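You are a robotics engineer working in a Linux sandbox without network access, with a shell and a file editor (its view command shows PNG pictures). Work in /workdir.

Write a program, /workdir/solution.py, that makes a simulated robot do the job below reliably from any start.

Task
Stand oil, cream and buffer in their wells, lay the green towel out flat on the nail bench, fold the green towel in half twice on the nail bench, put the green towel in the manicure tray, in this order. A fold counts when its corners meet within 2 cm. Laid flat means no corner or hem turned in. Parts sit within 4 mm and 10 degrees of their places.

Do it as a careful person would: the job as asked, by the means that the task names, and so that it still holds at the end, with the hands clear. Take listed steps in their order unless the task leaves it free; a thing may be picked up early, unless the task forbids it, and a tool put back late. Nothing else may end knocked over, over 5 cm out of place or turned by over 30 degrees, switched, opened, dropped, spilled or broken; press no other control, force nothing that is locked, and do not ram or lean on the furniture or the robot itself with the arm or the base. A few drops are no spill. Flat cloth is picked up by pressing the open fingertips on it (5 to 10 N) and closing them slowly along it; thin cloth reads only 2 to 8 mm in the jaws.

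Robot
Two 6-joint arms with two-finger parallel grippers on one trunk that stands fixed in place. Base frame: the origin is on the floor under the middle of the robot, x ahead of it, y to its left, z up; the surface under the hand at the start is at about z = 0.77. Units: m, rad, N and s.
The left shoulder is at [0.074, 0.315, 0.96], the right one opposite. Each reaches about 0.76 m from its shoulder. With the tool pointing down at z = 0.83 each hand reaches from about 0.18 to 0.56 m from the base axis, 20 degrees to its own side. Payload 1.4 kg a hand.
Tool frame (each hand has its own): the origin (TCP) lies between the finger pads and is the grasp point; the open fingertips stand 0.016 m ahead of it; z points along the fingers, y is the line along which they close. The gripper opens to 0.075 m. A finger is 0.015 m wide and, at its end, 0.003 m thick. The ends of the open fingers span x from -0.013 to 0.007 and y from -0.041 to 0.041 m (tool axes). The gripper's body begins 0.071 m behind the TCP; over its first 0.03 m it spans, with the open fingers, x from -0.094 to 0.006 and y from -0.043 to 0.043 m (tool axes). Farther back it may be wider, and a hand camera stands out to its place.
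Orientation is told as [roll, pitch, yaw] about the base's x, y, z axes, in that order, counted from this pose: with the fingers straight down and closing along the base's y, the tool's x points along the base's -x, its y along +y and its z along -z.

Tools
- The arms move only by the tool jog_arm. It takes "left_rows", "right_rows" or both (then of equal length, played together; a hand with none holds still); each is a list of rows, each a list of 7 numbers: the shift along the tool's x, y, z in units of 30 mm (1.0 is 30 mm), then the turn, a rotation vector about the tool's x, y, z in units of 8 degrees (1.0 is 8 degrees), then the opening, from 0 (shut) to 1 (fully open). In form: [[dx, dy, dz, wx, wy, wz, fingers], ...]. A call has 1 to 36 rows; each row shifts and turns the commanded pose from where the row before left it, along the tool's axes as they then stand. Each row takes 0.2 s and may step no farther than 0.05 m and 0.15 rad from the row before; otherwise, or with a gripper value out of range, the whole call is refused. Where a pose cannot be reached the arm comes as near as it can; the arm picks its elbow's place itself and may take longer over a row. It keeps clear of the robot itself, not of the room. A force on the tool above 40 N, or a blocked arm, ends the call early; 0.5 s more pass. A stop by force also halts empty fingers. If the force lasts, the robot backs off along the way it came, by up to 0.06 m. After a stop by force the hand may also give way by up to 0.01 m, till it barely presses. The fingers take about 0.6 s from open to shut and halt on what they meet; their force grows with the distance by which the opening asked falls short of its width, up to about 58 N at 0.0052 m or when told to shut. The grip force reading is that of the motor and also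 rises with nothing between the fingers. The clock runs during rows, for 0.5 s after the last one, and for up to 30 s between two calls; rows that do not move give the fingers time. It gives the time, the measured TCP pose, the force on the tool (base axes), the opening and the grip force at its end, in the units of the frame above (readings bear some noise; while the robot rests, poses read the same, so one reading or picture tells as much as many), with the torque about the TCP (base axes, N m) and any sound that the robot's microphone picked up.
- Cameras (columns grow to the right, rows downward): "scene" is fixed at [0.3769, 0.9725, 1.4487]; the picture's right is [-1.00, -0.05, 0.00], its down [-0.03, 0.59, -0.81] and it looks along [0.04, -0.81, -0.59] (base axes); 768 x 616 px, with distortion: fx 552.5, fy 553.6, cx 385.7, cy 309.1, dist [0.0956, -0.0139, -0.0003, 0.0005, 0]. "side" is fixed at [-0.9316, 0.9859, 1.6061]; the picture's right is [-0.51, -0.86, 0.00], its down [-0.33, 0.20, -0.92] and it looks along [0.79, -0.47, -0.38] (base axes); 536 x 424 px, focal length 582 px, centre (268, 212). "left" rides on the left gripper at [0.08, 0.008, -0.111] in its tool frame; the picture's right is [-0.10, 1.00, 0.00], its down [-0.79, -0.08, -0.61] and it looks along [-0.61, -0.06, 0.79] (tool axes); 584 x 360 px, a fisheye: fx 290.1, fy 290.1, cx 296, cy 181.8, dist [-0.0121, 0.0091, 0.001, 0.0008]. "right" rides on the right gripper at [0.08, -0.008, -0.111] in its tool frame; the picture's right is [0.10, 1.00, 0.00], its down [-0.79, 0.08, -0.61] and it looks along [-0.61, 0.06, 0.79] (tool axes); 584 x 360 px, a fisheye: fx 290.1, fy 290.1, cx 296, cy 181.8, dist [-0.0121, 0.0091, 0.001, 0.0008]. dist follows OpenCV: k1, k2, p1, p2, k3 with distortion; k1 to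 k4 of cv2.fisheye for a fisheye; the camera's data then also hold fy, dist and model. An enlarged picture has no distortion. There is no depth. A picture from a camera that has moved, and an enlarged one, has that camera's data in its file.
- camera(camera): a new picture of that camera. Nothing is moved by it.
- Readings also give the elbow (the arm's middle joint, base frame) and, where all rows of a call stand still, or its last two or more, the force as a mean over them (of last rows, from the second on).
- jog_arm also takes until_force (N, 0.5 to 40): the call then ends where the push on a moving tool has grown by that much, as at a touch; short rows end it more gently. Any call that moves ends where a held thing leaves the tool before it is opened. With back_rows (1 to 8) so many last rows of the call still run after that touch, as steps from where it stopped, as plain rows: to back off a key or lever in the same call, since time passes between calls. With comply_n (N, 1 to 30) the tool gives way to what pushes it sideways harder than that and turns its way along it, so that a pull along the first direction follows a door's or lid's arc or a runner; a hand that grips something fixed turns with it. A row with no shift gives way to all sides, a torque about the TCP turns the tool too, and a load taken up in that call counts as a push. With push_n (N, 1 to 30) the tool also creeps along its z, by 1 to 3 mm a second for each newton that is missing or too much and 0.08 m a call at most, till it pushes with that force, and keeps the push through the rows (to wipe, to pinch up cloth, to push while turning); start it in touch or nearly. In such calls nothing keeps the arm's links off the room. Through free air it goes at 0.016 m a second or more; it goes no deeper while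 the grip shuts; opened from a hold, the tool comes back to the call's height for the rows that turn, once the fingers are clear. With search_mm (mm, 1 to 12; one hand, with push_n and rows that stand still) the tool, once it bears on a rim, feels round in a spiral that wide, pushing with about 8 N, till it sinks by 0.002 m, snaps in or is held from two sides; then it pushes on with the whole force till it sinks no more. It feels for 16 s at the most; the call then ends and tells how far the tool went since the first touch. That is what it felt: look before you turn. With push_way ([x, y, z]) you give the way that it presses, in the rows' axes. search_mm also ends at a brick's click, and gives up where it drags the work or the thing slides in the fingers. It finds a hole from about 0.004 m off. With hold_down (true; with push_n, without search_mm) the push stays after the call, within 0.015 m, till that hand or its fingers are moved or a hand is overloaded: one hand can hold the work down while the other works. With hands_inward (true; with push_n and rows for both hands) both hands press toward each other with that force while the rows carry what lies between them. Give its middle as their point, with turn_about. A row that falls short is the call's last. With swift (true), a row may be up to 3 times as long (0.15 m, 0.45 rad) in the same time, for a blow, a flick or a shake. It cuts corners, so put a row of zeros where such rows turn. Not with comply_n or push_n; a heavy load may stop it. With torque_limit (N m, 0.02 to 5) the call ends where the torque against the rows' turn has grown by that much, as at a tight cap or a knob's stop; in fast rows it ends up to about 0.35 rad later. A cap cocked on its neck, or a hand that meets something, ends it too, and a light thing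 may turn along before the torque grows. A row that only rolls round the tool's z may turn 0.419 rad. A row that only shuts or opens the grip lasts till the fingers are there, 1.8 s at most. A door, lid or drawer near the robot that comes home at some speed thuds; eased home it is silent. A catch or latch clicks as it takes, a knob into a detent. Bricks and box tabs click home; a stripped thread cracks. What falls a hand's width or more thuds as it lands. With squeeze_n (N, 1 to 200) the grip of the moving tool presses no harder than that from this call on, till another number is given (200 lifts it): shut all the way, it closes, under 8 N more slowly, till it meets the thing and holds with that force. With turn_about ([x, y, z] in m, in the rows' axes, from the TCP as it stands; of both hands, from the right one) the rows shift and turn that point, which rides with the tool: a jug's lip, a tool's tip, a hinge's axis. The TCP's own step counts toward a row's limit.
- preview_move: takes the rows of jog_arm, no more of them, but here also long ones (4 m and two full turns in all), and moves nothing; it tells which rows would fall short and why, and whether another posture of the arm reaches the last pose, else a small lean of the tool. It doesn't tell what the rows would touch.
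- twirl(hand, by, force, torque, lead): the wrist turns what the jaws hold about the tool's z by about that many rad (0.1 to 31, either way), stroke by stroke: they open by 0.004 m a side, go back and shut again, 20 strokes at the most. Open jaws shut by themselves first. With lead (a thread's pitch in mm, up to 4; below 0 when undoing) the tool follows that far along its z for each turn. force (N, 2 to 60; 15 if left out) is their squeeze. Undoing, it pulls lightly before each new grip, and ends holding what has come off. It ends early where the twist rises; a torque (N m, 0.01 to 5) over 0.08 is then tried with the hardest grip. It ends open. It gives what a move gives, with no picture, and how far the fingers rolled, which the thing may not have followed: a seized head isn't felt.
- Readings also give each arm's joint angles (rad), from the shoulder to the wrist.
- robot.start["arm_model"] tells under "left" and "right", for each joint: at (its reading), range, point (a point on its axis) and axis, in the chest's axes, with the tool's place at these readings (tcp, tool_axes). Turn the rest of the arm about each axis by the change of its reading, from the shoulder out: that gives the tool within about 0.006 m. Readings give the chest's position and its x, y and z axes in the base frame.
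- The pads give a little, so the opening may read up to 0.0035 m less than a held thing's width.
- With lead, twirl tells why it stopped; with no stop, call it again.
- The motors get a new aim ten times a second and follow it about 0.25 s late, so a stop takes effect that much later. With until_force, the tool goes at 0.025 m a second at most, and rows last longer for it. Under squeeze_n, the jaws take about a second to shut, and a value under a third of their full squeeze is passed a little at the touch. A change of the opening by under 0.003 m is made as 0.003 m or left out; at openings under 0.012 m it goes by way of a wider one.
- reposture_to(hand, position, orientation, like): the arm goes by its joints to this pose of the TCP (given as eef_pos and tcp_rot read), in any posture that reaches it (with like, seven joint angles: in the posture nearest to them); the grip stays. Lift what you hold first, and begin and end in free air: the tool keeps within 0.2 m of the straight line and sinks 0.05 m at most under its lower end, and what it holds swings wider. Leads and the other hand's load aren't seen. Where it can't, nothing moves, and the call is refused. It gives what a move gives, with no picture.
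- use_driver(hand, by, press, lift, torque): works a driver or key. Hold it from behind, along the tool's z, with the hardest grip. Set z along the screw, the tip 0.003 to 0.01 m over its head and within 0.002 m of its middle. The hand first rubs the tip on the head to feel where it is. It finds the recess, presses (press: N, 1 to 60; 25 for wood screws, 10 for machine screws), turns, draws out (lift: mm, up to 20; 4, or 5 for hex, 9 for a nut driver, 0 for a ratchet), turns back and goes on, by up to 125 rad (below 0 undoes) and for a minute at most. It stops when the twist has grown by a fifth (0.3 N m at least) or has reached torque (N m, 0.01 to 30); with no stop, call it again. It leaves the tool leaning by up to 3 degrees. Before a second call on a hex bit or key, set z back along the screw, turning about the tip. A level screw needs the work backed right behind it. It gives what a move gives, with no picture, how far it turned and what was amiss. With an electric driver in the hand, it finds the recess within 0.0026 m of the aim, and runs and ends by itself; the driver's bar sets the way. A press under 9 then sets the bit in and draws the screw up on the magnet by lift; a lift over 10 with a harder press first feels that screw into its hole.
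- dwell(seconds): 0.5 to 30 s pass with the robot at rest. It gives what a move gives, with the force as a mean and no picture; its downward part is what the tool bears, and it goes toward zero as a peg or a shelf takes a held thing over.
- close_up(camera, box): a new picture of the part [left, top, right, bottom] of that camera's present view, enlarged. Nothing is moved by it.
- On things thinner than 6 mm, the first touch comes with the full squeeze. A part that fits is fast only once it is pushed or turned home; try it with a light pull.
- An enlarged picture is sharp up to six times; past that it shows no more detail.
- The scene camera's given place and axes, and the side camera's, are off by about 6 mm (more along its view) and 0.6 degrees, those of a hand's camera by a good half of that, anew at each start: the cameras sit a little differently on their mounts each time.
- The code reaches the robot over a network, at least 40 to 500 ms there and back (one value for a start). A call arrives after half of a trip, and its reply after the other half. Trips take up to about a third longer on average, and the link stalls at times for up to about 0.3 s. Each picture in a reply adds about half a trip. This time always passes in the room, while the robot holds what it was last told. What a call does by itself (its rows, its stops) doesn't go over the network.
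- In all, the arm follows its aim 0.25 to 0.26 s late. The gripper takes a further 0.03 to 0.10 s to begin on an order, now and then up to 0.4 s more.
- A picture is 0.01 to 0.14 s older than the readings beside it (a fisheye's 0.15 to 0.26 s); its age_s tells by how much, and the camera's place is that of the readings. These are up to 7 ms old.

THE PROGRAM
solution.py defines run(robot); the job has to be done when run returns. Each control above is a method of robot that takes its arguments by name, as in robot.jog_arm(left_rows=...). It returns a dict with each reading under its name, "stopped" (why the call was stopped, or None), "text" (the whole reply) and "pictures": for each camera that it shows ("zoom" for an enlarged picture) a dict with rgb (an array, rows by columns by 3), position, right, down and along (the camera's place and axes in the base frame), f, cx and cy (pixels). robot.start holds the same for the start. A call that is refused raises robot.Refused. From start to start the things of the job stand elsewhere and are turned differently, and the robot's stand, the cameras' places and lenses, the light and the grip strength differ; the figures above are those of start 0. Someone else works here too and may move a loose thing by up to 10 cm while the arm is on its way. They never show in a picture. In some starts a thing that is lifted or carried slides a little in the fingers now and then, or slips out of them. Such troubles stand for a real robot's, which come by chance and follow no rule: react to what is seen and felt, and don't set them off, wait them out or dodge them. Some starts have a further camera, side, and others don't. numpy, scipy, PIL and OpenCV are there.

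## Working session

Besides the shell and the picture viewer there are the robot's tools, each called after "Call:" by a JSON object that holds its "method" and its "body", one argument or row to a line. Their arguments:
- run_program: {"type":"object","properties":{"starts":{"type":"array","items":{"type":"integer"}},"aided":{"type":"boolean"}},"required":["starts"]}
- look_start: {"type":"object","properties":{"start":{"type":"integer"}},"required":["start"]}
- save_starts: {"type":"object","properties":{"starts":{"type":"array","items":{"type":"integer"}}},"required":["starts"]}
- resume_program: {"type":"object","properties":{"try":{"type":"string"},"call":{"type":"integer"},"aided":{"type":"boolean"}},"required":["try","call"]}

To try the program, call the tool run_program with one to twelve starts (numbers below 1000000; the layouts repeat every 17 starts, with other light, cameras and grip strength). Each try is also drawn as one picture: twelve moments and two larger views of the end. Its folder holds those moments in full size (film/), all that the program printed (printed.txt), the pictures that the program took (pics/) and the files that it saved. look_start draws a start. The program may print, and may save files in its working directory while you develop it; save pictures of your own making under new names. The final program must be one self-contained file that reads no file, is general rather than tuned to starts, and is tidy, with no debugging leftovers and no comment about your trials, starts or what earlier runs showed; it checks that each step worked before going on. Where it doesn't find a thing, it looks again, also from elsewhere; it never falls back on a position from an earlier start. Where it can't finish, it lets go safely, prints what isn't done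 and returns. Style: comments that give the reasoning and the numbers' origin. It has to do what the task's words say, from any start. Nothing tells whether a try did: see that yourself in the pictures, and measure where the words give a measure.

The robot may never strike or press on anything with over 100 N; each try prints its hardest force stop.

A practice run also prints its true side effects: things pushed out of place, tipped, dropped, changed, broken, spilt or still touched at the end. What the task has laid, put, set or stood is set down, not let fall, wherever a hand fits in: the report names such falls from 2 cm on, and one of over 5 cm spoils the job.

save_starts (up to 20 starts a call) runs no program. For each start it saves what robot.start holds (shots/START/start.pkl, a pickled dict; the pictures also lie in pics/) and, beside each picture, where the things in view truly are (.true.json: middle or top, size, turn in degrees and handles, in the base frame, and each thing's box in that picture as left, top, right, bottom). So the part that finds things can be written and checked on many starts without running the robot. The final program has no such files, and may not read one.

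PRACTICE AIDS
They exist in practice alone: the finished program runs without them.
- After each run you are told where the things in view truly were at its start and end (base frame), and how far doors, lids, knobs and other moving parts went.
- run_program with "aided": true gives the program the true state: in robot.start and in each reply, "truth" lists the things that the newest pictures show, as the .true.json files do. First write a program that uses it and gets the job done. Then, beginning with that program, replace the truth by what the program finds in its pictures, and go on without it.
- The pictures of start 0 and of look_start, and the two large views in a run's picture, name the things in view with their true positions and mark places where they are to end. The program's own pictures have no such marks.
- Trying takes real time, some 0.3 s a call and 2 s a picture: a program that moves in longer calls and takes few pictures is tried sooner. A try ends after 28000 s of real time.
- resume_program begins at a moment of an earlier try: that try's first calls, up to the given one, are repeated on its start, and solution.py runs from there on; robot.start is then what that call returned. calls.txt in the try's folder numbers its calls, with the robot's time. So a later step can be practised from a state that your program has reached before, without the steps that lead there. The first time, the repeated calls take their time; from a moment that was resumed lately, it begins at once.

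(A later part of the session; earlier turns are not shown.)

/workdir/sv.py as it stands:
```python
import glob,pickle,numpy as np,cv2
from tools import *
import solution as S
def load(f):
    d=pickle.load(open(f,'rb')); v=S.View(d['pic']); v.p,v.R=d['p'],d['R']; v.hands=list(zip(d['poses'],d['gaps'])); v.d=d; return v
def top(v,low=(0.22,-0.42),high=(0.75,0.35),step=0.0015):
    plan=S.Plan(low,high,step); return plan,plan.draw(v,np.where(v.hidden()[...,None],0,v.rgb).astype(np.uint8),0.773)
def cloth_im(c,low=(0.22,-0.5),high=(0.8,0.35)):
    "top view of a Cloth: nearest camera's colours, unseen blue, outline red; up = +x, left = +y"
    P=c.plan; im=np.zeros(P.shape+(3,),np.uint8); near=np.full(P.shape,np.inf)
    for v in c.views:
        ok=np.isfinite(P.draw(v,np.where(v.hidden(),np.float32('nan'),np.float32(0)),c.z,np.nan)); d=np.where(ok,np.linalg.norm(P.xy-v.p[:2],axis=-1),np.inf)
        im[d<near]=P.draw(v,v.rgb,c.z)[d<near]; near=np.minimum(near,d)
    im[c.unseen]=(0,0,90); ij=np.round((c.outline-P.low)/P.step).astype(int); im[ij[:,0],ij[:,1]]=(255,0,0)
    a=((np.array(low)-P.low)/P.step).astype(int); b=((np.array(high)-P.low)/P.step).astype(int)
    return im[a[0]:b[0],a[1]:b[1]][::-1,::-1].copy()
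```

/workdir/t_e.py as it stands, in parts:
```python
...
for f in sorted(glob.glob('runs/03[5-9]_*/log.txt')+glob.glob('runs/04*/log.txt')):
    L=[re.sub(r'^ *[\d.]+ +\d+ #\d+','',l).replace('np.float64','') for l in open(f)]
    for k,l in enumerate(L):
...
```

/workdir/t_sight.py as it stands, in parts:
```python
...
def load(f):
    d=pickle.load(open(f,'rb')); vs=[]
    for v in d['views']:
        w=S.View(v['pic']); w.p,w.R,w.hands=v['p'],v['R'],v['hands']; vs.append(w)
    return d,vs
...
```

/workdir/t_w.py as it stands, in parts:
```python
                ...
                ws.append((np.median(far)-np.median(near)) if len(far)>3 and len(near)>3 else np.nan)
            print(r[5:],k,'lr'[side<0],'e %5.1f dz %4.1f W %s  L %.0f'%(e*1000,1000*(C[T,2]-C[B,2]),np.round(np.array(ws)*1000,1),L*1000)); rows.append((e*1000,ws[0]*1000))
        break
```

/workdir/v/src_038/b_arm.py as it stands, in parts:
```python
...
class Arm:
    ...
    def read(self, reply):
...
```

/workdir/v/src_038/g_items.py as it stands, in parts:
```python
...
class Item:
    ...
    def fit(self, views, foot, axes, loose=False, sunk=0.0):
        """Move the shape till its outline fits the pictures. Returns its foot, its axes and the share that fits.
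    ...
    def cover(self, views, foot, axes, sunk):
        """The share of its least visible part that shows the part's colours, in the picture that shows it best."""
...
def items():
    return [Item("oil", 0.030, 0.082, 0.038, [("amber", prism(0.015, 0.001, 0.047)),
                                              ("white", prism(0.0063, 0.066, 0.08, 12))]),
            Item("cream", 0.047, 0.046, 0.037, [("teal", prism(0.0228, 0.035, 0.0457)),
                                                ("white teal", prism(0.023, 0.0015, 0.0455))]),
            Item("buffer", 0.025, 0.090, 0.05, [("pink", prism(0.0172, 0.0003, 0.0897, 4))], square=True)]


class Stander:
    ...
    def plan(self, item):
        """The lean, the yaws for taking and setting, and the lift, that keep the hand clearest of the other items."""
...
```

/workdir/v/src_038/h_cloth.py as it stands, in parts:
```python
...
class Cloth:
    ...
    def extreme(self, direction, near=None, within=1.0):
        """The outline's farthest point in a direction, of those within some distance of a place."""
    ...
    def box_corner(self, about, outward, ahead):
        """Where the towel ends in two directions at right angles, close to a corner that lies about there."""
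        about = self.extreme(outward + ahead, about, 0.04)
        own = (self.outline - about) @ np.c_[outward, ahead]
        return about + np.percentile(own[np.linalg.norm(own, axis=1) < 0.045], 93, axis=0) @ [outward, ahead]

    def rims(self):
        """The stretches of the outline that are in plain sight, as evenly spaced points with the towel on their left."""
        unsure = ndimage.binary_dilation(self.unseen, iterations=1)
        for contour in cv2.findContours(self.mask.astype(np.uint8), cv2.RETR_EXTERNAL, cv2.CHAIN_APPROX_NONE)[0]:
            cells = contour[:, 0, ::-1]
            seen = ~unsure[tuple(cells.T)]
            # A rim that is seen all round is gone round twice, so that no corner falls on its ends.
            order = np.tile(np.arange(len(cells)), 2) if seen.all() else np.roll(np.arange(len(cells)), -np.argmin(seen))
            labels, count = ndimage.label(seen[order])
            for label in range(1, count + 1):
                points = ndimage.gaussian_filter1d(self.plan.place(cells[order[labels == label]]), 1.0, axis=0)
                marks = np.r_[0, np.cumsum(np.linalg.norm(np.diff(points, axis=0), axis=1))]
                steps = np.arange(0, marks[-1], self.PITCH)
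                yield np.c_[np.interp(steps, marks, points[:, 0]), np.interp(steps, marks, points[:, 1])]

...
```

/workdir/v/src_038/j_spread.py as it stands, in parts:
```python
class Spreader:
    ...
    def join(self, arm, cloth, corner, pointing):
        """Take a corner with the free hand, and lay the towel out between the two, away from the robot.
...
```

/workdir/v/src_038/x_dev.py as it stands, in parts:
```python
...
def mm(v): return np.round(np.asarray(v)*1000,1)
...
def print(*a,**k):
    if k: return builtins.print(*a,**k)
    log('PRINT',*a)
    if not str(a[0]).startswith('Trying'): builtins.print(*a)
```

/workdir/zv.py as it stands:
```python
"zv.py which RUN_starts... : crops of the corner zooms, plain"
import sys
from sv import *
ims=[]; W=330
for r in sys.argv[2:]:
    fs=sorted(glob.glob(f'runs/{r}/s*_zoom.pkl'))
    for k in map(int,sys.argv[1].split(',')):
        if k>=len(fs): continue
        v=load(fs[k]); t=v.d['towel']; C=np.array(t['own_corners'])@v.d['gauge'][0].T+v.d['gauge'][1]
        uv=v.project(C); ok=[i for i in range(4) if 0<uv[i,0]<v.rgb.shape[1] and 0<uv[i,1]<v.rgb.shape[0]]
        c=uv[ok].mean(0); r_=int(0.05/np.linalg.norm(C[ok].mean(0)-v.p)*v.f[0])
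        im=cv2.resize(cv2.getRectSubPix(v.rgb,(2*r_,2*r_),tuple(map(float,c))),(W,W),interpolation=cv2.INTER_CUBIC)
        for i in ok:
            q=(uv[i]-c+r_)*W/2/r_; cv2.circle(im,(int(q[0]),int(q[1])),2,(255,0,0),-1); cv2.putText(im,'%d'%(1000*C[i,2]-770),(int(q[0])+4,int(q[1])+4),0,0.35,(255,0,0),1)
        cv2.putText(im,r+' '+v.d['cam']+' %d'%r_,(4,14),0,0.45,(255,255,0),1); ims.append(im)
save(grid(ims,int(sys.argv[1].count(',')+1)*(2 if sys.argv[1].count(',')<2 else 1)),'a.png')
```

```bash
cd /workdir && python3 zv.py 0,1 038_start52 038_start61 038_start64 038_start57 038_start51 039_start52
```

```text
(no output)
```

View /workdir/v/a.png

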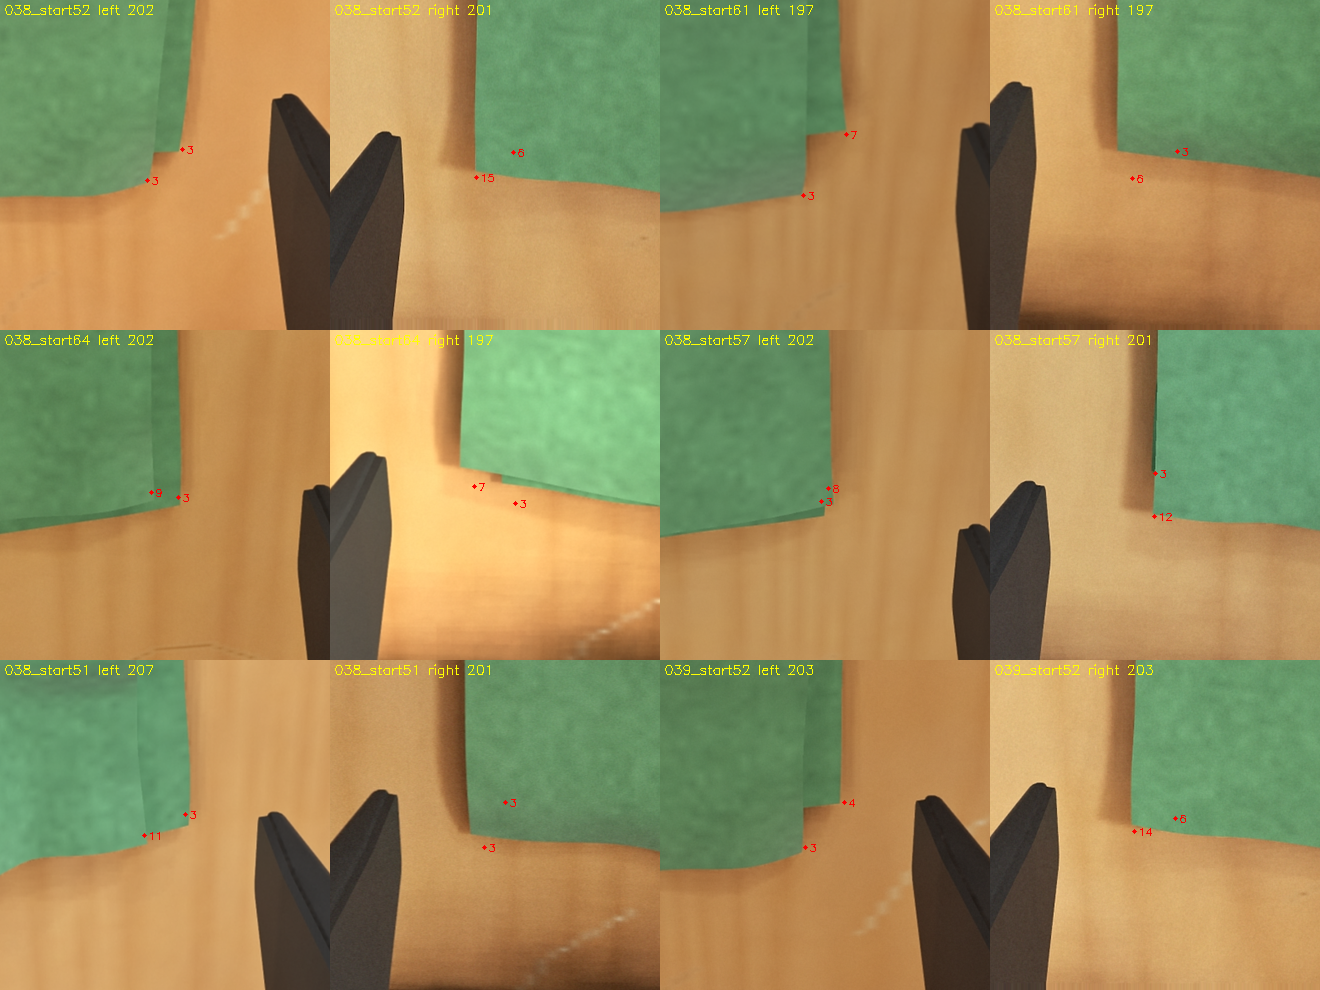

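```bash
cd /workdir && for r in 037_start17 037_start20 037_start31 037_start32 038_start51 038_start52 038_start57 038_start61 038_start64; do echo == $r; grep -B16 "folded once" runs/$r/log.txt | grep " true \|centre\|press\|shut\|hangs\|folded once" | tail -10 | sed 's/np.float64//g; s/array//g' | cut -c17-150; done
```

```text
== 037_start17
  true -0.9 272.1
  centre left [-2.4 -0. ] inset 36.8 width 271.6
  true 3.8 267.0
  centre right [-7.4 -0. ] inset 38.8 width 256.4
  press left [ 2.9 -0.3 -1.4] [1.7 0.3 8.1] lean 0 yaw -72 open 48
  press right [ 0.6 -1.3 -5.7] [-0.8  0.9  7.6] lean 0 yaw -253 open 48
  shut left [ 5.7  0.  -1.5] 3.6 
  shut right [ 4.4 -1.1 -6.4] 3.8 
  hangs [(3.6), (3.6)] [([528.5,  28.8, 935.6]), ([ 528.6, -309.8,  936. ])] [21, 3] [[518, -342, 58], [513, 67, 45], [544, 65, 53], [
 folded once [425.5 147.7] fill 0.88 pairs 03:[-16, 5, -3] 12:[-9, 8, -4] [[445, -340, 3], [463, 74, 3], [472, 66, 7], [461, -345, 6]]
== 037_start20
  true 2.2 275.1
  centre left [-6.5 -0.1] inset 35.0 width 279.3
  true -0.2 271.0
  centre right [2. 0.] inset 28.7 width 266.3
  press left [ 3.7 -0.3  6.4] [-3.6  1.6  5.5] lean 17 yaw -71 open 48
  press right [ 1.9 -1.2 -1.5] [ 0.8 -0.1  6.3] lean 0 yaw -252 open 48
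  shut left [ 9.  -4.4  6.3] 3.9 
  shut right [11.4 -1.7 -2.1] 3.9 
  hangs [(3.8), (3.9)] [([574.2,  31.2, 920.1]), ([ 575.9, -306.2,  930.9])] [27, 9] [[582, -352, 63], [597, 59, 42], [586, 76, 31], [
 folded once [429.8 144.8] fill 0.88 pairs 03:[-13, -19, -3] 12:[4, -16, 5] [[496, -354, 5], [506, 61, 8], [502, 77, 3], [508, -335, 8
== 037_start31
  true -0.3 274.0
  centre left [-5.2 -0. ] inset 34.8 width 283.5
  true -2.2 274.2
  centre right [-6.9 -0.1] inset 31.6 width 260.3
  press left [ 3.2 -1.9  6.9] [ 4.8 -2.8  8.7] lean 1 yaw -72 open 48
  press right [ 1.6 -1.4 -6.2] [-0.1  0.9  7.6] lean 1 yaw -253 open 48
  shut left [ 2.9 -2.   6.6] 4.4 
  shut right [ 4.2 -3.  -6.4] 4.2 
  hangs [(4.2), (4.2)] [([535.4,  29.1, 934.3]), ([ 535.2, -310.4,  934.8])] [25, 6] [[533, -349, 54], [542, 60, 57], [512, 72, 44], [
 folded once [427.4 147.5] fill 0.89 pairs 03:[12, -9, 5] 12:[-6, -10, 6] [[462, -342, 8], [469, 66, 9], [475, 76, 3], [450, -333, 3]]
== 037_start32
  true -0.5 277.0
  centre left [-3.4  0.1] inset 36.8 width 276.7
  true -2.7 267.2
  centre right [-0.7  0. ] inset 32.8 width 267.3
  press left [ 3.  -0.4  0.9] [ 2.9 -0.9  5.2] lean 1 yaw -74 open 48
  press right [-0.2 -1.4 -1. ] [-2.1  0.3 12. ] lean 1 yaw -254 open 48
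  shut left [ 3.4 -0.5  0.3] 4.0 
  shut right [ 4.2 -3.  -1.6] 4.0 
  hangs [(4.0), (4.0)] [([484. ,  31.4, 931.9]), ([ 482.6, -310. ,  932. ])] [14, 0] [[518, -345, 67], [501, 61, 61], [458, 73, 54], [
 folded once [429.5 147.4] fill 0.90 pairs 03:[2, -18, 2] 12:[4, -16, 5] [[397, -355, 5], [409, 60, 8], [405, 76, 3], [395, -337, 3]] 
== 038_start51
  true 2.2 261.0
  centre left [-4.6  0. ] inset 32.5 width 267.0
  true 3.5 271.0
  centre right [-7.8  0.1] inset 39.8 width 261.1
  press left [1.7 0.9 0.1] [1.8 0.2 7.1] lean 0 yaw -78 open 48
  press right [ 2.2  0.7 -2.3] [0.7 0.2 8.3] lean 0 yaw -258 open 48
  shut left [ 2.1  1.  -0.2] 4.0 
  shut right [ 2.9 -1.  -3.1] 4.3 
  hangs [(4.0), (4.3)] [([526. ,  29.6, 931.8]), ([ 528.7, -311.2,  937.1])] [21, 4] [[512, 67, 43], [515, -342, 55], [520, -353, 56],
 folded once [426.6 154.8] fill 0.85 pairs 03:[-1, 13, -8] 12:[-16, 6, 0] [[455, 75, 3], [444, -340, 3], [460, -347, 3], [456, 62, 11]
== 038_start52
  true 2.2 277.0
  centre left [-3.6 -0. ] inset 35.2 width 279.0
  true -1.4 273.1
  centre right [-2.2 -0. ] inset 34.3 width 273.8
  press left [ 3.8 -2.4  3.2] [ 8.3 -5.8  8.3] lean 1 yaw -77 open 48
  press right [ 1.8 -1.4 -2. ] [-0.9 -1.2  9.4] lean 1 yaw -257 open 48
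  shut left [ 1.7 -1.8  2.8] 4.1 
  shut right [ 4.7 -1.4 -2.2] 4.3 
  hangs [(4.1), (4.1)] [([530.4,  26.9, 937.5]), ([ 528.4, -310.3,  936.3])] [23, 3] [[536, -349, 59], [544, 63, 49], [518, 73, 44], [
 folded once [423.1 146.9] fill 0.91 pairs 03:[4, -10, 9] 12:[10, -10, 0] [[451, -348, 15], [483, 62, 3], [473, 72, 3], [447, -338, 6]
== 038_start57
  true -4.0 274.2
  centre left [-2.8  0. ] inset 32.5 width 274.5
  true -5.4 272.3
  centre right [-1.  0.] inset 34.3 width 268.5
  press left [ 3.7 -2.  -2.7] [ 2.4 -2.2  6.2] lean 1 yaw -78 open 48
  press right [ 0.7  0.1 -1.5] [-0.4  0.1  9.4] lean 0 yaw -258 open 48
  shut left [ 4.1 -2.  -1.4] 5.8 
  shut right [ 3.6 -1.   1. ] 4.9 
  hangs [(5.2), (4.7)] [([526.6,  24.6, 935.7]), ([ 526.9, -309.8,  934.9])] [23, 3] [[512, 64, 74], [512, -343, 49], [501, -342, 50],
 folded once [418.5 155.5] fill 0.88 pairs 03:[-8, 1, 5] 12:[9, 1, 9] [[451, 71, 8], [452, -345, 12], [443, -346, 3], [459, 70, 3]] op
== 038_start61
  true 3.8 268.0
  centre left [-4.1  0.1] inset 32.6 width 279.0
  true 2.3 275.0
  centre right [ 1.5 -0. ] inset 35.5 width 275.8
  press left [ 1.9 -1.9  4.7] [ 5.3 -1.2  8.1] lean 23 yaw -78 open 48
  press right [-0.2 -0.2  2.1] [8.4 2.7 7.5] lean 1 yaw -258 open 48
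  shut left [11.9 -5.5  4.6] 3.9 
  shut right [10.1  1.   2.3] 4.2 
  hangs [(3.9), (4.2)] [([614.9,  28.9, 919.6]), ([ 618.9, -310.4,  928. ])] [34, 18] [[629, -352, 43], [626, 63, 28], [616, 75, 46], 
 folded once [426.5 147. ] fill 0.90 pairs 03:[9, -13, 3] 12:[26, -12, -4] [[561, -349, 6], [571, 64, 3], [544, 76, 7], [552, -336, 3]
== 038_start64
  true -3.0 269.0
  centre left [3.7 0. ] inset 36.3 width 268.5
  true 0.3 270.0
  centre right [-0.8  0. ] inset 36.2 width 265.5
  press left [ 2.5  0.5 -1.7] [ 4.8 -1.1  8.6] lean 1 yaw -77 open 48
  press right [ 0.9 -0.9  0.4] [3.8 3.3 6. ] lean 0 yaw -258 open 48
  shut left [ 3.1  0.2 -2.3] 4.1 
  shut right [ 0.5 -2.   0. ] 4.2 
  hangs [(3.8), (4.2)] [([574.2,  26.2, 914.6]), ([ 575.2, -310.1,  933.5])] [28, 10] [[553, -351, 66], [624, 44, 60], [567, 65, 24], 
 folded once [427. 150.] fill 0.86 pairs 03:[-7, -11, 4] 12:[-7, -9, 6] [[500, -356, 7], [509, 59, 9], [516, 68, 3], [507, -345, 3]] o
```

```bash
cd /workdir && python3 - <<'EOF'
import re
p='src/h_cloth.py'; s=open(p).read()
s=s.replace('''    def rims(self):
''','''    def notch(self, outward, ahead):
        """How far two layers' corners are apart along ahead, where each sticks out one way and leaves a notch."""
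        corner = self.box_corner(self.extreme(outward + ahead), outward, ahead)
        out, back = ((self.outline - corner) @ np.c_[outward, -ahead]).T
        # The side is followed up to the corner from 5 cm back, and the notch begins where it steps in by 4 mm.
        side = [out[(abs(back - b) < 0.0015) & (out > -0.03)].max(initial=-0.03) for b in np.arange(0.003, 0.05, 0.001)]
        steps = np.array(side[6:]) - side[:-6]
        return 0.006 + 0.001 * np.argmax(steps) if steps.max() > 0.004 else 0.0

    def rims(self):
''')
open(p,'w').write(s)
p='t_w.py'; s=open(p).read()
s=s.replace("print(r[5:],k,","print('notch %4.1f s %4.0f'%(1000*c.notch(side*along,ahead),1000*np.dot(C[T,:2]-C[B,:2],along)),r[5:],k,")
open(p,'w').write(s)
EOF
./build.sh && python3 t_w.py; cat t_sight.py
```

```text
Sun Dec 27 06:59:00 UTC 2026
notch  6.0 s   -8 035_start12 4 l e  14.2 dz  0.0 W [129.  133.5]  L 423
notch  0.0 s   -2 035_start12 4 r e   5.0 dz  4.0 W [129.4 130.3]  L 423
notch 13.0 s   -8 037_start17 83 l e   9.2 dz  4.0 W [132.1 130.6]  L 425
notch  0.0 s   -5 037_start17 83 r e  16.1 dz  3.0 W [128.  127.4]  L 425
notch 12.0 s  -16 037_start20 77 l e   5.1 dz  5.0 W [124.5 130.7]  L 430
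notch  6.0 s   20 037_start20 77 r e  11.7 dz  3.0 W [130.9 129.6]  L 430
notch  0.0 s  -10 037_start31 79 l e  -5.9 dz  6.0 W [130.5 129.4]  L 426
notch  0.0 s   -9 037_start31 79 r e  12.1 dz  5.0 W [126.2 127.4]  L 426
notch  9.0 s  -16 037_start32 73 l e   5.1 dz  5.0 W [125.  130.2]  L 429
notch  0.0 s  -18 037_start32 73 r e   3.2 dz  2.0 W [133.5 133.8]  L 429
notch  6.0 s  -13 038_start51 61 l e   1.1 dz  8.0 W [130.5 135. ]  L 426
notch  0.0 s   -6 038_start51 61 r e  16.0 dz  0.0 W [124.8 128. ]  L 426
notch 14.0 s   -9 038_start52 58 l e  10.8 dz  0.0 W [132.8 131.2]  L 423
notch  0.0 s  -10 038_start52 58 r e   4.8 dz  9.0 W [132.  131.9]  L 423
notch  6.0 s    1 038_start57 72 l e  -8.0 dz  5.0 W [133.6 135.1]  L 418
notch  0.0 s    1 038_start57 72 r e   9.0 dz  9.0 W [135.2 135.8]  L 418
notch 24.0 s   11 038_start61 71 l e -26.2 dz  4.0 W [135.7 133.5]  L 427
notch  0.0 s  -13 038_start61 71 r e   9.3 dz  3.0 W [130.4 130.5]  L 427
notch  6.0 s   -9 038_start64 72 l e  -6.6 dz  6.0 W [132.1 132.1]  L 425
notch  0.0 s  -11 038_start64 72 r e  -6.5 dz  4.0 W [128.9 129. ]  L 425
notch 19.0 s  -10 039_start52 16 l e  15.6 dz -1.0 W [132.6 129.2]  L 426
notch  0.0 s  -11 039_start52 16 r e   1.6 dz  8.0 W [132.8 131.5]  L 426
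import sys,glob,pickle,numpy as np,cv2
import solution as S
from tools import save,grid
def load(f):
    d=pickle.load(open(f,'rb')); vs=[]
    for v in d['views']:
        w=S.View(v['pic']); w.p,w.R,w.hands=v['p'],v['R'],v['hands']; vs.append(w)
    return d,vs
if __name__=='__main__':
    ims=[]
    for f in sys.argv[1:]:
        d,vs=load(f); it=[i for i in S.items() if i.name==d['name']][0]
        for v in vs:
            uv=v.project(d['true']+np.array([[0,0,0.03]]))[0]; r=int(0.06/S.dist(v.p,d['true'])*v.f[0])
            im=v.rgb.copy(); t=[np.nan_to_num(S.tint(v,c),nan=-0.6) for c,_ in it.parts]; m=np.dstack([np.clip(128+200*t[k%len(t)],0,255) for k in (1,0,1)]).astype(np.uint8)
            for a in (im,m):
                a=cv2.resize(cv2.getRectSubPix(a,(2*r,2*r),tuple(map(float,uv))),(400,400))
                for c,sh in it.parts:
                    P=S.outline(v,d['true']+sh@d['axes'].T)[0]
                    for q in (v.project(P)-uv+r)*200/r: cv2.circle(a,(int(q[0]),int(q[1])),1,(255,0,0),-1)
                ims.append(a)
    save(grid(ims,4),'a.png')
```

```bash
cd /workdir && python3 - <<'EOF'
p='src/h_cloth.py'; s=open(p).read()
a=s.index('    def notch('); b=s.index('    def rims(')
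s=s[:a]+'''    def notch(self, outward, ahead):
        """How far two layers' corners are apart along ahead, where each sticks out one way and leaves a notch."""
        out, up = ((self.plan.xy[self.mask] - self.extreme(outward + ahead)) @ np.c_[outward, ahead]).T
        # How far ahead the towel reaches on each line across its end: the nearer layer's corner makes a step in that.
        lines = out[abs(up) < 0.03].max() - np.arange(0.003, 0.024, 0.001)
        reach = np.array([up[abs(out - line) < 0.001].max() for line in lines])
        return (reach[5:] - reach[:-5]).max()

'''+s[b:]
open(p,'w').write(s)
EOF
./build.sh && python3 t_w.py | cut -c1-60
```

```text
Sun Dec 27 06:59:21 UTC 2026
notch 12.1 s   -8 035_start12 4 l e  14.2 dz  0.0 W [129.  1
notch  1.4 s   -2 035_start12 4 r e   5.0 dz  4.0 W [129.4 1
notch 12.2 s   -8 037_start17 83 l e   9.2 dz  4.0 W [132.1 
notch  1.3 s   -5 037_start17 83 r e  16.1 dz  3.0 W [128.  
notch  7.9 s  -16 037_start20 77 l e   5.1 dz  5.0 W [124.5 
notch  5.7 s   20 037_start20 77 r e  11.7 dz  3.0 W [130.9 
notch  1.6 s  -10 037_start31 79 l e  -5.9 dz  6.0 W [130.5 
notch  1.4 s   -9 037_start31 79 r e  12.1 dz  5.0 W [126.2 
notch  7.9 s  -16 037_start32 73 l e   5.1 dz  5.0 W [125.  
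notch  1.2 s  -18 037_start32 73 r e   3.2 dz  2.0 W [133.5 
notch  4.6 s  -13 038_start51 61 l e   1.1 dz  8.0 W [130.5 
notch  1.4 s   -6 038_start51 61 r e  16.0 dz  0.0 W [124.8 
notch  9.5 s   -9 038_start52 58 l e  10.8 dz  0.0 W [132.8 
notch  1.1 s  -10 038_start52 58 r e   4.8 dz  9.0 W [132.  
notch  1.7 s    1 038_start57 72 l e  -8.0 dz  5.0 W [133.6 
notch  1.4 s    1 038_start57 72 r e   9.0 dz  9.0 W [135.2 
notch 19.6 s   11 038_start61 71 l e -26.2 dz  4.0 W [135.7 
notch  1.4 s  -13 038_start61 71 r e   9.3 dz  3.0 W [130.4 
notch  1.8 s   -9 038_start64 72 l e  -6.6 dz  6.0 W [132.1 
notch  2.8 s  -11 038_start64 72 r e  -6.5 dz  4.0 W [128.9 
notch 16.8 s  -10 039_start52 16 l e  15.6 dz -1.0 W [132.6 
notch  1.2 s  -11 039_start52 16 r e   1.6 dz  8.0 W [132.8 
```

```bash
cd /workdir && cat > t_s2.py <<'EOF'
import glob,numpy as np
from t_sight import *
for f in sorted(glob.glob('runs/038_*/g*.pkl')+glob.glob('runs/037_*/g*.pkl')):
    d,vs=load(f); it=[i for i in S.items() if i.name==d['name']][0]
    o=[]
    for slide in (0,0.008,0.016,0.024):
        foot,axes,share=it.fit(vs,d['foot']-slide*S.UP,d['axes'],loose=True)
        o.append('%3.0f %.2f %.2f %.2f'%(1000*(foot-d['true'])[2],share,it.cover(vs[:1],foot,axes,0),it.cover(vs[1:],foot,axes,0)))
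    print(f[5:16],f[-14:-4].split('_')[-1][:5].ljust(5),'true slide %3.0f |'%(1000*(d['foot']-d['true'])[2]),' | '.join(o),flush=True)
EOF
time python3 t_s2.py
```

```text
037_start17 oil   true slide   2 |  -0 0.22 0.02 0.00 |  -5 0.26 0.02 0.00 | -21 0.24 0.02 0.00 | -21 0.25 0.02 0.00
037_start17 cream true slide  -1 |  -2 0.23 0.91 0.00 |  -6 0.20 0.96 0.00 | -11 0.14 0.94 0.00 | -25 0.11 0.71 0.00
037_start17 buffe true slide  -1 |  -1 0.36 0.97 0.00 |  -6 0.18 0.98 0.00 | -18 0.16 0.83 0.00 | -24 0.19 0.82 0.00
037_start17 buffe true slide   1 |  -0 0.37 0.98 0.00 |  -4 0.31 0.98 0.00 | -15 0.26 0.92 0.00 | -24 0.21 0.82 0.00
037_start20 oil   true slide   3 |   0 0.32 0.02 0.00 |   0 0.34 0.01 0.00 |  -8 0.24 0.02 0.00 | -21 0.18 0.00 0.00
037_start20 oil   true slide   2 |   0 0.42 0.01 0.00 |  -0 0.39 0.02 0.00 | -10 0.25 0.01 0.00 | -21 0.23 0.00 0.00
037_start20 cream true slide   2 |   0 0.43 0.91 0.02 |   0 0.42 0.89 0.02 | -16 0.26 0.00 0.02 | -26 0.20 0.00 0.02
037_start20 buffe true slide   1 |   2 0.56 0.97 0.31 |  -4 0.55 0.93 0.32 | -14 0.44 0.86 0.33 | -22 0.42 0.79 0.33
037_start20 buffe true slide   2 |   2 0.52 0.96 0.31 |   1 0.58 0.96 0.31 | -13 0.46 0.88 0.31 | -22 0.42 0.81 0.32
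037_start31 oil   true slide  -2 |   1 0.26 0.12 0.00 |  -9 0.15 0.08 0.00 | -23 0.24 0.00 0.00 | -28 0.25 0.01 0.00
037_start31 cream true slide  -1 |  -1 0.29 0.58 0.09 | -11 0.18 0.45 0.09 | -13 0.20 0.41 0.09 | -29 0.21 0.00 0.09
037_start31 buffe true slide   1 |   1 0.35 0.96 0.03 |  -4 0.29 0.94 0.03 |  -9 0.27 0.89 0.03 | -23 0.19 0.77 0.03
037_start32 oil   true slide   1 |   1 0.28 0.11 0.00 |   1 0.28 0.10 0.00 | -16 0.21 0.00 0.00 | -21 0.16 0.00 0.00
037_start32 cream true slide   1 |  -0 0.41 0.87 0.09 |  -0 0.41 0.87 0.09 | -17 0.27 0.00 0.09 | -24 0.24 0.00 0.07
037_start32 buffe true slide  -0 |   1 0.53 0.98 0.38 |  -5 0.47 0.94 0.38 | -14 0.39 0.88 0.38 | -23 0.40 0.82 0.39
037_start44 oil   true slide  -2 |   1 0.31 0.15 0.00 |  -5 0.23 0.11 0.00 | -22 0.18 0.00 0.00 | -23 0.18 0.00 0.00
037_start44 cream true slide  -1 |   2 0.19 0.59 0.01 | -10 0.17 0.00 0.01 | -17 0.16 0.00 0.01 | -31 0.24 0.00 0.00
037_start44 cream true slide   4 |   1 0.34 0.81 0.00 |   1 0.34 0.81 0.00 | -16 0.14 0.00 0.00 | -16 0.15 0.00 0.00
037_start44 buffe true slide  -0 |  -1 0.57 0.96 0.35 |  -4 0.45 0.94 0.35 | -16 0.42 0.86 0.37 | -22 0.38 0.81 0.37
037_start44 buffe true slide   1 |   1 0.51 0.97 0.37 |  -0 0.50 0.97 0.36 | -13 0.44 0.89 0.38 | -22 0.42 0.82 0.38
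038_start51 oil   true slide   2 |   1 0.30 0.70 0.00 |  -2 0.23 0.64 0.00 | -18 0.28 0.02 0.00 | -18 0.19 0.01 0.00
038_start51 cream true slide  -0 |   1 0.24 0.73 0.00 |  -0 0.22 0.75 0.00 | -25 0.22 0.31 0.00 | -30 0.29 0.19 0.00
038_start51 buffe true slide   2 |   4 0.47 0.96 0.32 |   0 0.40 0.97 0.33 | -13 0.38 0.89 0.34 | -22 0.31 0.83 0.35
038_start51 buffe true slide   4 |  -0 0.44 0.99 0.32 |  -0 0.44 0.99 0.32 |  -4 0.38 0.98 0.32 | -18 0.34 0.88 0.33
038_start52 oil   true slide  -2 |   2 0.29 0.31 0.00 |  -6 0.20 0.12 0.00 | -20 0.19 0.00 0.00 | -21 0.18 0.00 0.00
038_start52 cream true slide   1 |  -0 0.49 0.83 0.41 |  -0 0.48 0.83 0.41 | -17 0.24 0.47 0.30 | -26 0.20 0.23 0.21
038_start52 buffe true slide   2 |   0 0.53 0.98 0.35 |   0 0.55 0.99 0.35 | -14 0.37 0.89 0.35 | -23 0.34 0.84 0.36
038_start57 oil   true slide  -0 |   0 0.34 0.10 0.00 |  -7 0.23 0.06 0.00 | -13 0.23 0.04 0.00 | -23 0.17 0.00 0.00
038_start57 cream true slide   0 |   3 0.31 0.88 0.00 | -13 0.19 0.00 0.00 | -13 0.20 0.00 0.00 | -28 0.27 0.00 0.00
038_start57 cream true slide   2 |  -0 0.36 0.91 0.00 |  -0 0.36 0.90 0.00 | -16 0.15 0.00 0.00 | -17 0.14 0.00 0.00
038_start57 buffe true slide  -1 |   2 0.53 0.96 0.34 |  -4 0.46 0.92 0.35 | -14 0.39 0.86 0.36 | -22 0.35 0.79 0.36
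038_start57 buffe true slide   3 |  -0 0.55 0.99 0.35 |  -1 0.53 0.99 0.35 | -13 0.45 0.91 0.36 | -25 0.43 0.83 0.37
038_start61 oil   true slide   0 |   1 0.28 0.14 0.00 |   1 0.27 0.13 0.00 | -10 0.17 0.07 0.00 | -22 0.18 0.00 0.00
038_start61 cream true slide   0 |   3 0.16 0.54 0.00 |  -9 0.16 0.00 0.00 | -10 0.14 0.00 0.00 | -30 0.20 0.00 0.00
038_start61 cream true slide   3 |   0 0.36 0.79 0.00 |  -0 0.32 0.81 0.00 | -18 0.14 0.00 0.00 | -18 0.15 0.00 0.00
038_start61 buffe true slide   0 |   2 0.48 0.96 0.33 |  -5 0.53 0.93 0.34 | -14 0.48 0.87 0.35 | -20 0.42 0.82 0.35
038_start61 buffe true slide   2 |   0 0.49 0.98 0.34 |  -0 0.51 0.99 0.34 | -14 0.45 0.90 0.34 | -24 0.46 0.83 0.36
038_start64 oil   true slide  -0 |  -1 0.24 0.04 0.00 |  -7 0.20 0.09 0.00 | -20 0.14 0.00 0.00 | -22 0.20 0.01 0.00
038_start64 oil   true slide   0 |  -1 0.33 0.09 0.00 |  -4 0.24 0.08 0.00 | -11 0.22 0.02 0.00 | -22 0.20 0.00 0.00
038_start64 cream true slide  -1 |  -2 0.29 0.93 0.01 |  -3 0.28 0.91 0.01 | -19 0.16 0.00 0.01 | -26 0.18 0.00 0.01
038_start64 cream true slide  -0 |  -0 0.34 0.78 0.01 |  -7 0.17 0.41 0.01 | -16 0.13 0.00 0.00 | -26 0.14 0.00 0.00
038_start64 buffe true slide  -2 |   4 0.43 0.93 0.20 |  -6 0.37 0.92 0.21 | -17 0.34 0.84 0.21 | -26 0.29 0.77 0.22
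038_start64 buffe true slide   4 |   2 0.39 0.95 0.20 |   1 0.38 0.96 0.20 | -11 0.36 0.90 0.20 | -17 0.30 0.87 0.21
038_start64 buffe true slide   3 |   2 0.43 0.94 0.21 |   2 0.42 0.94 0.21 |  -5 0.46 0.93 0.21 | -16 0.38 0.86 0.21
real	1m17.677s
user	1m12.495s
sys	0m5.292s
```

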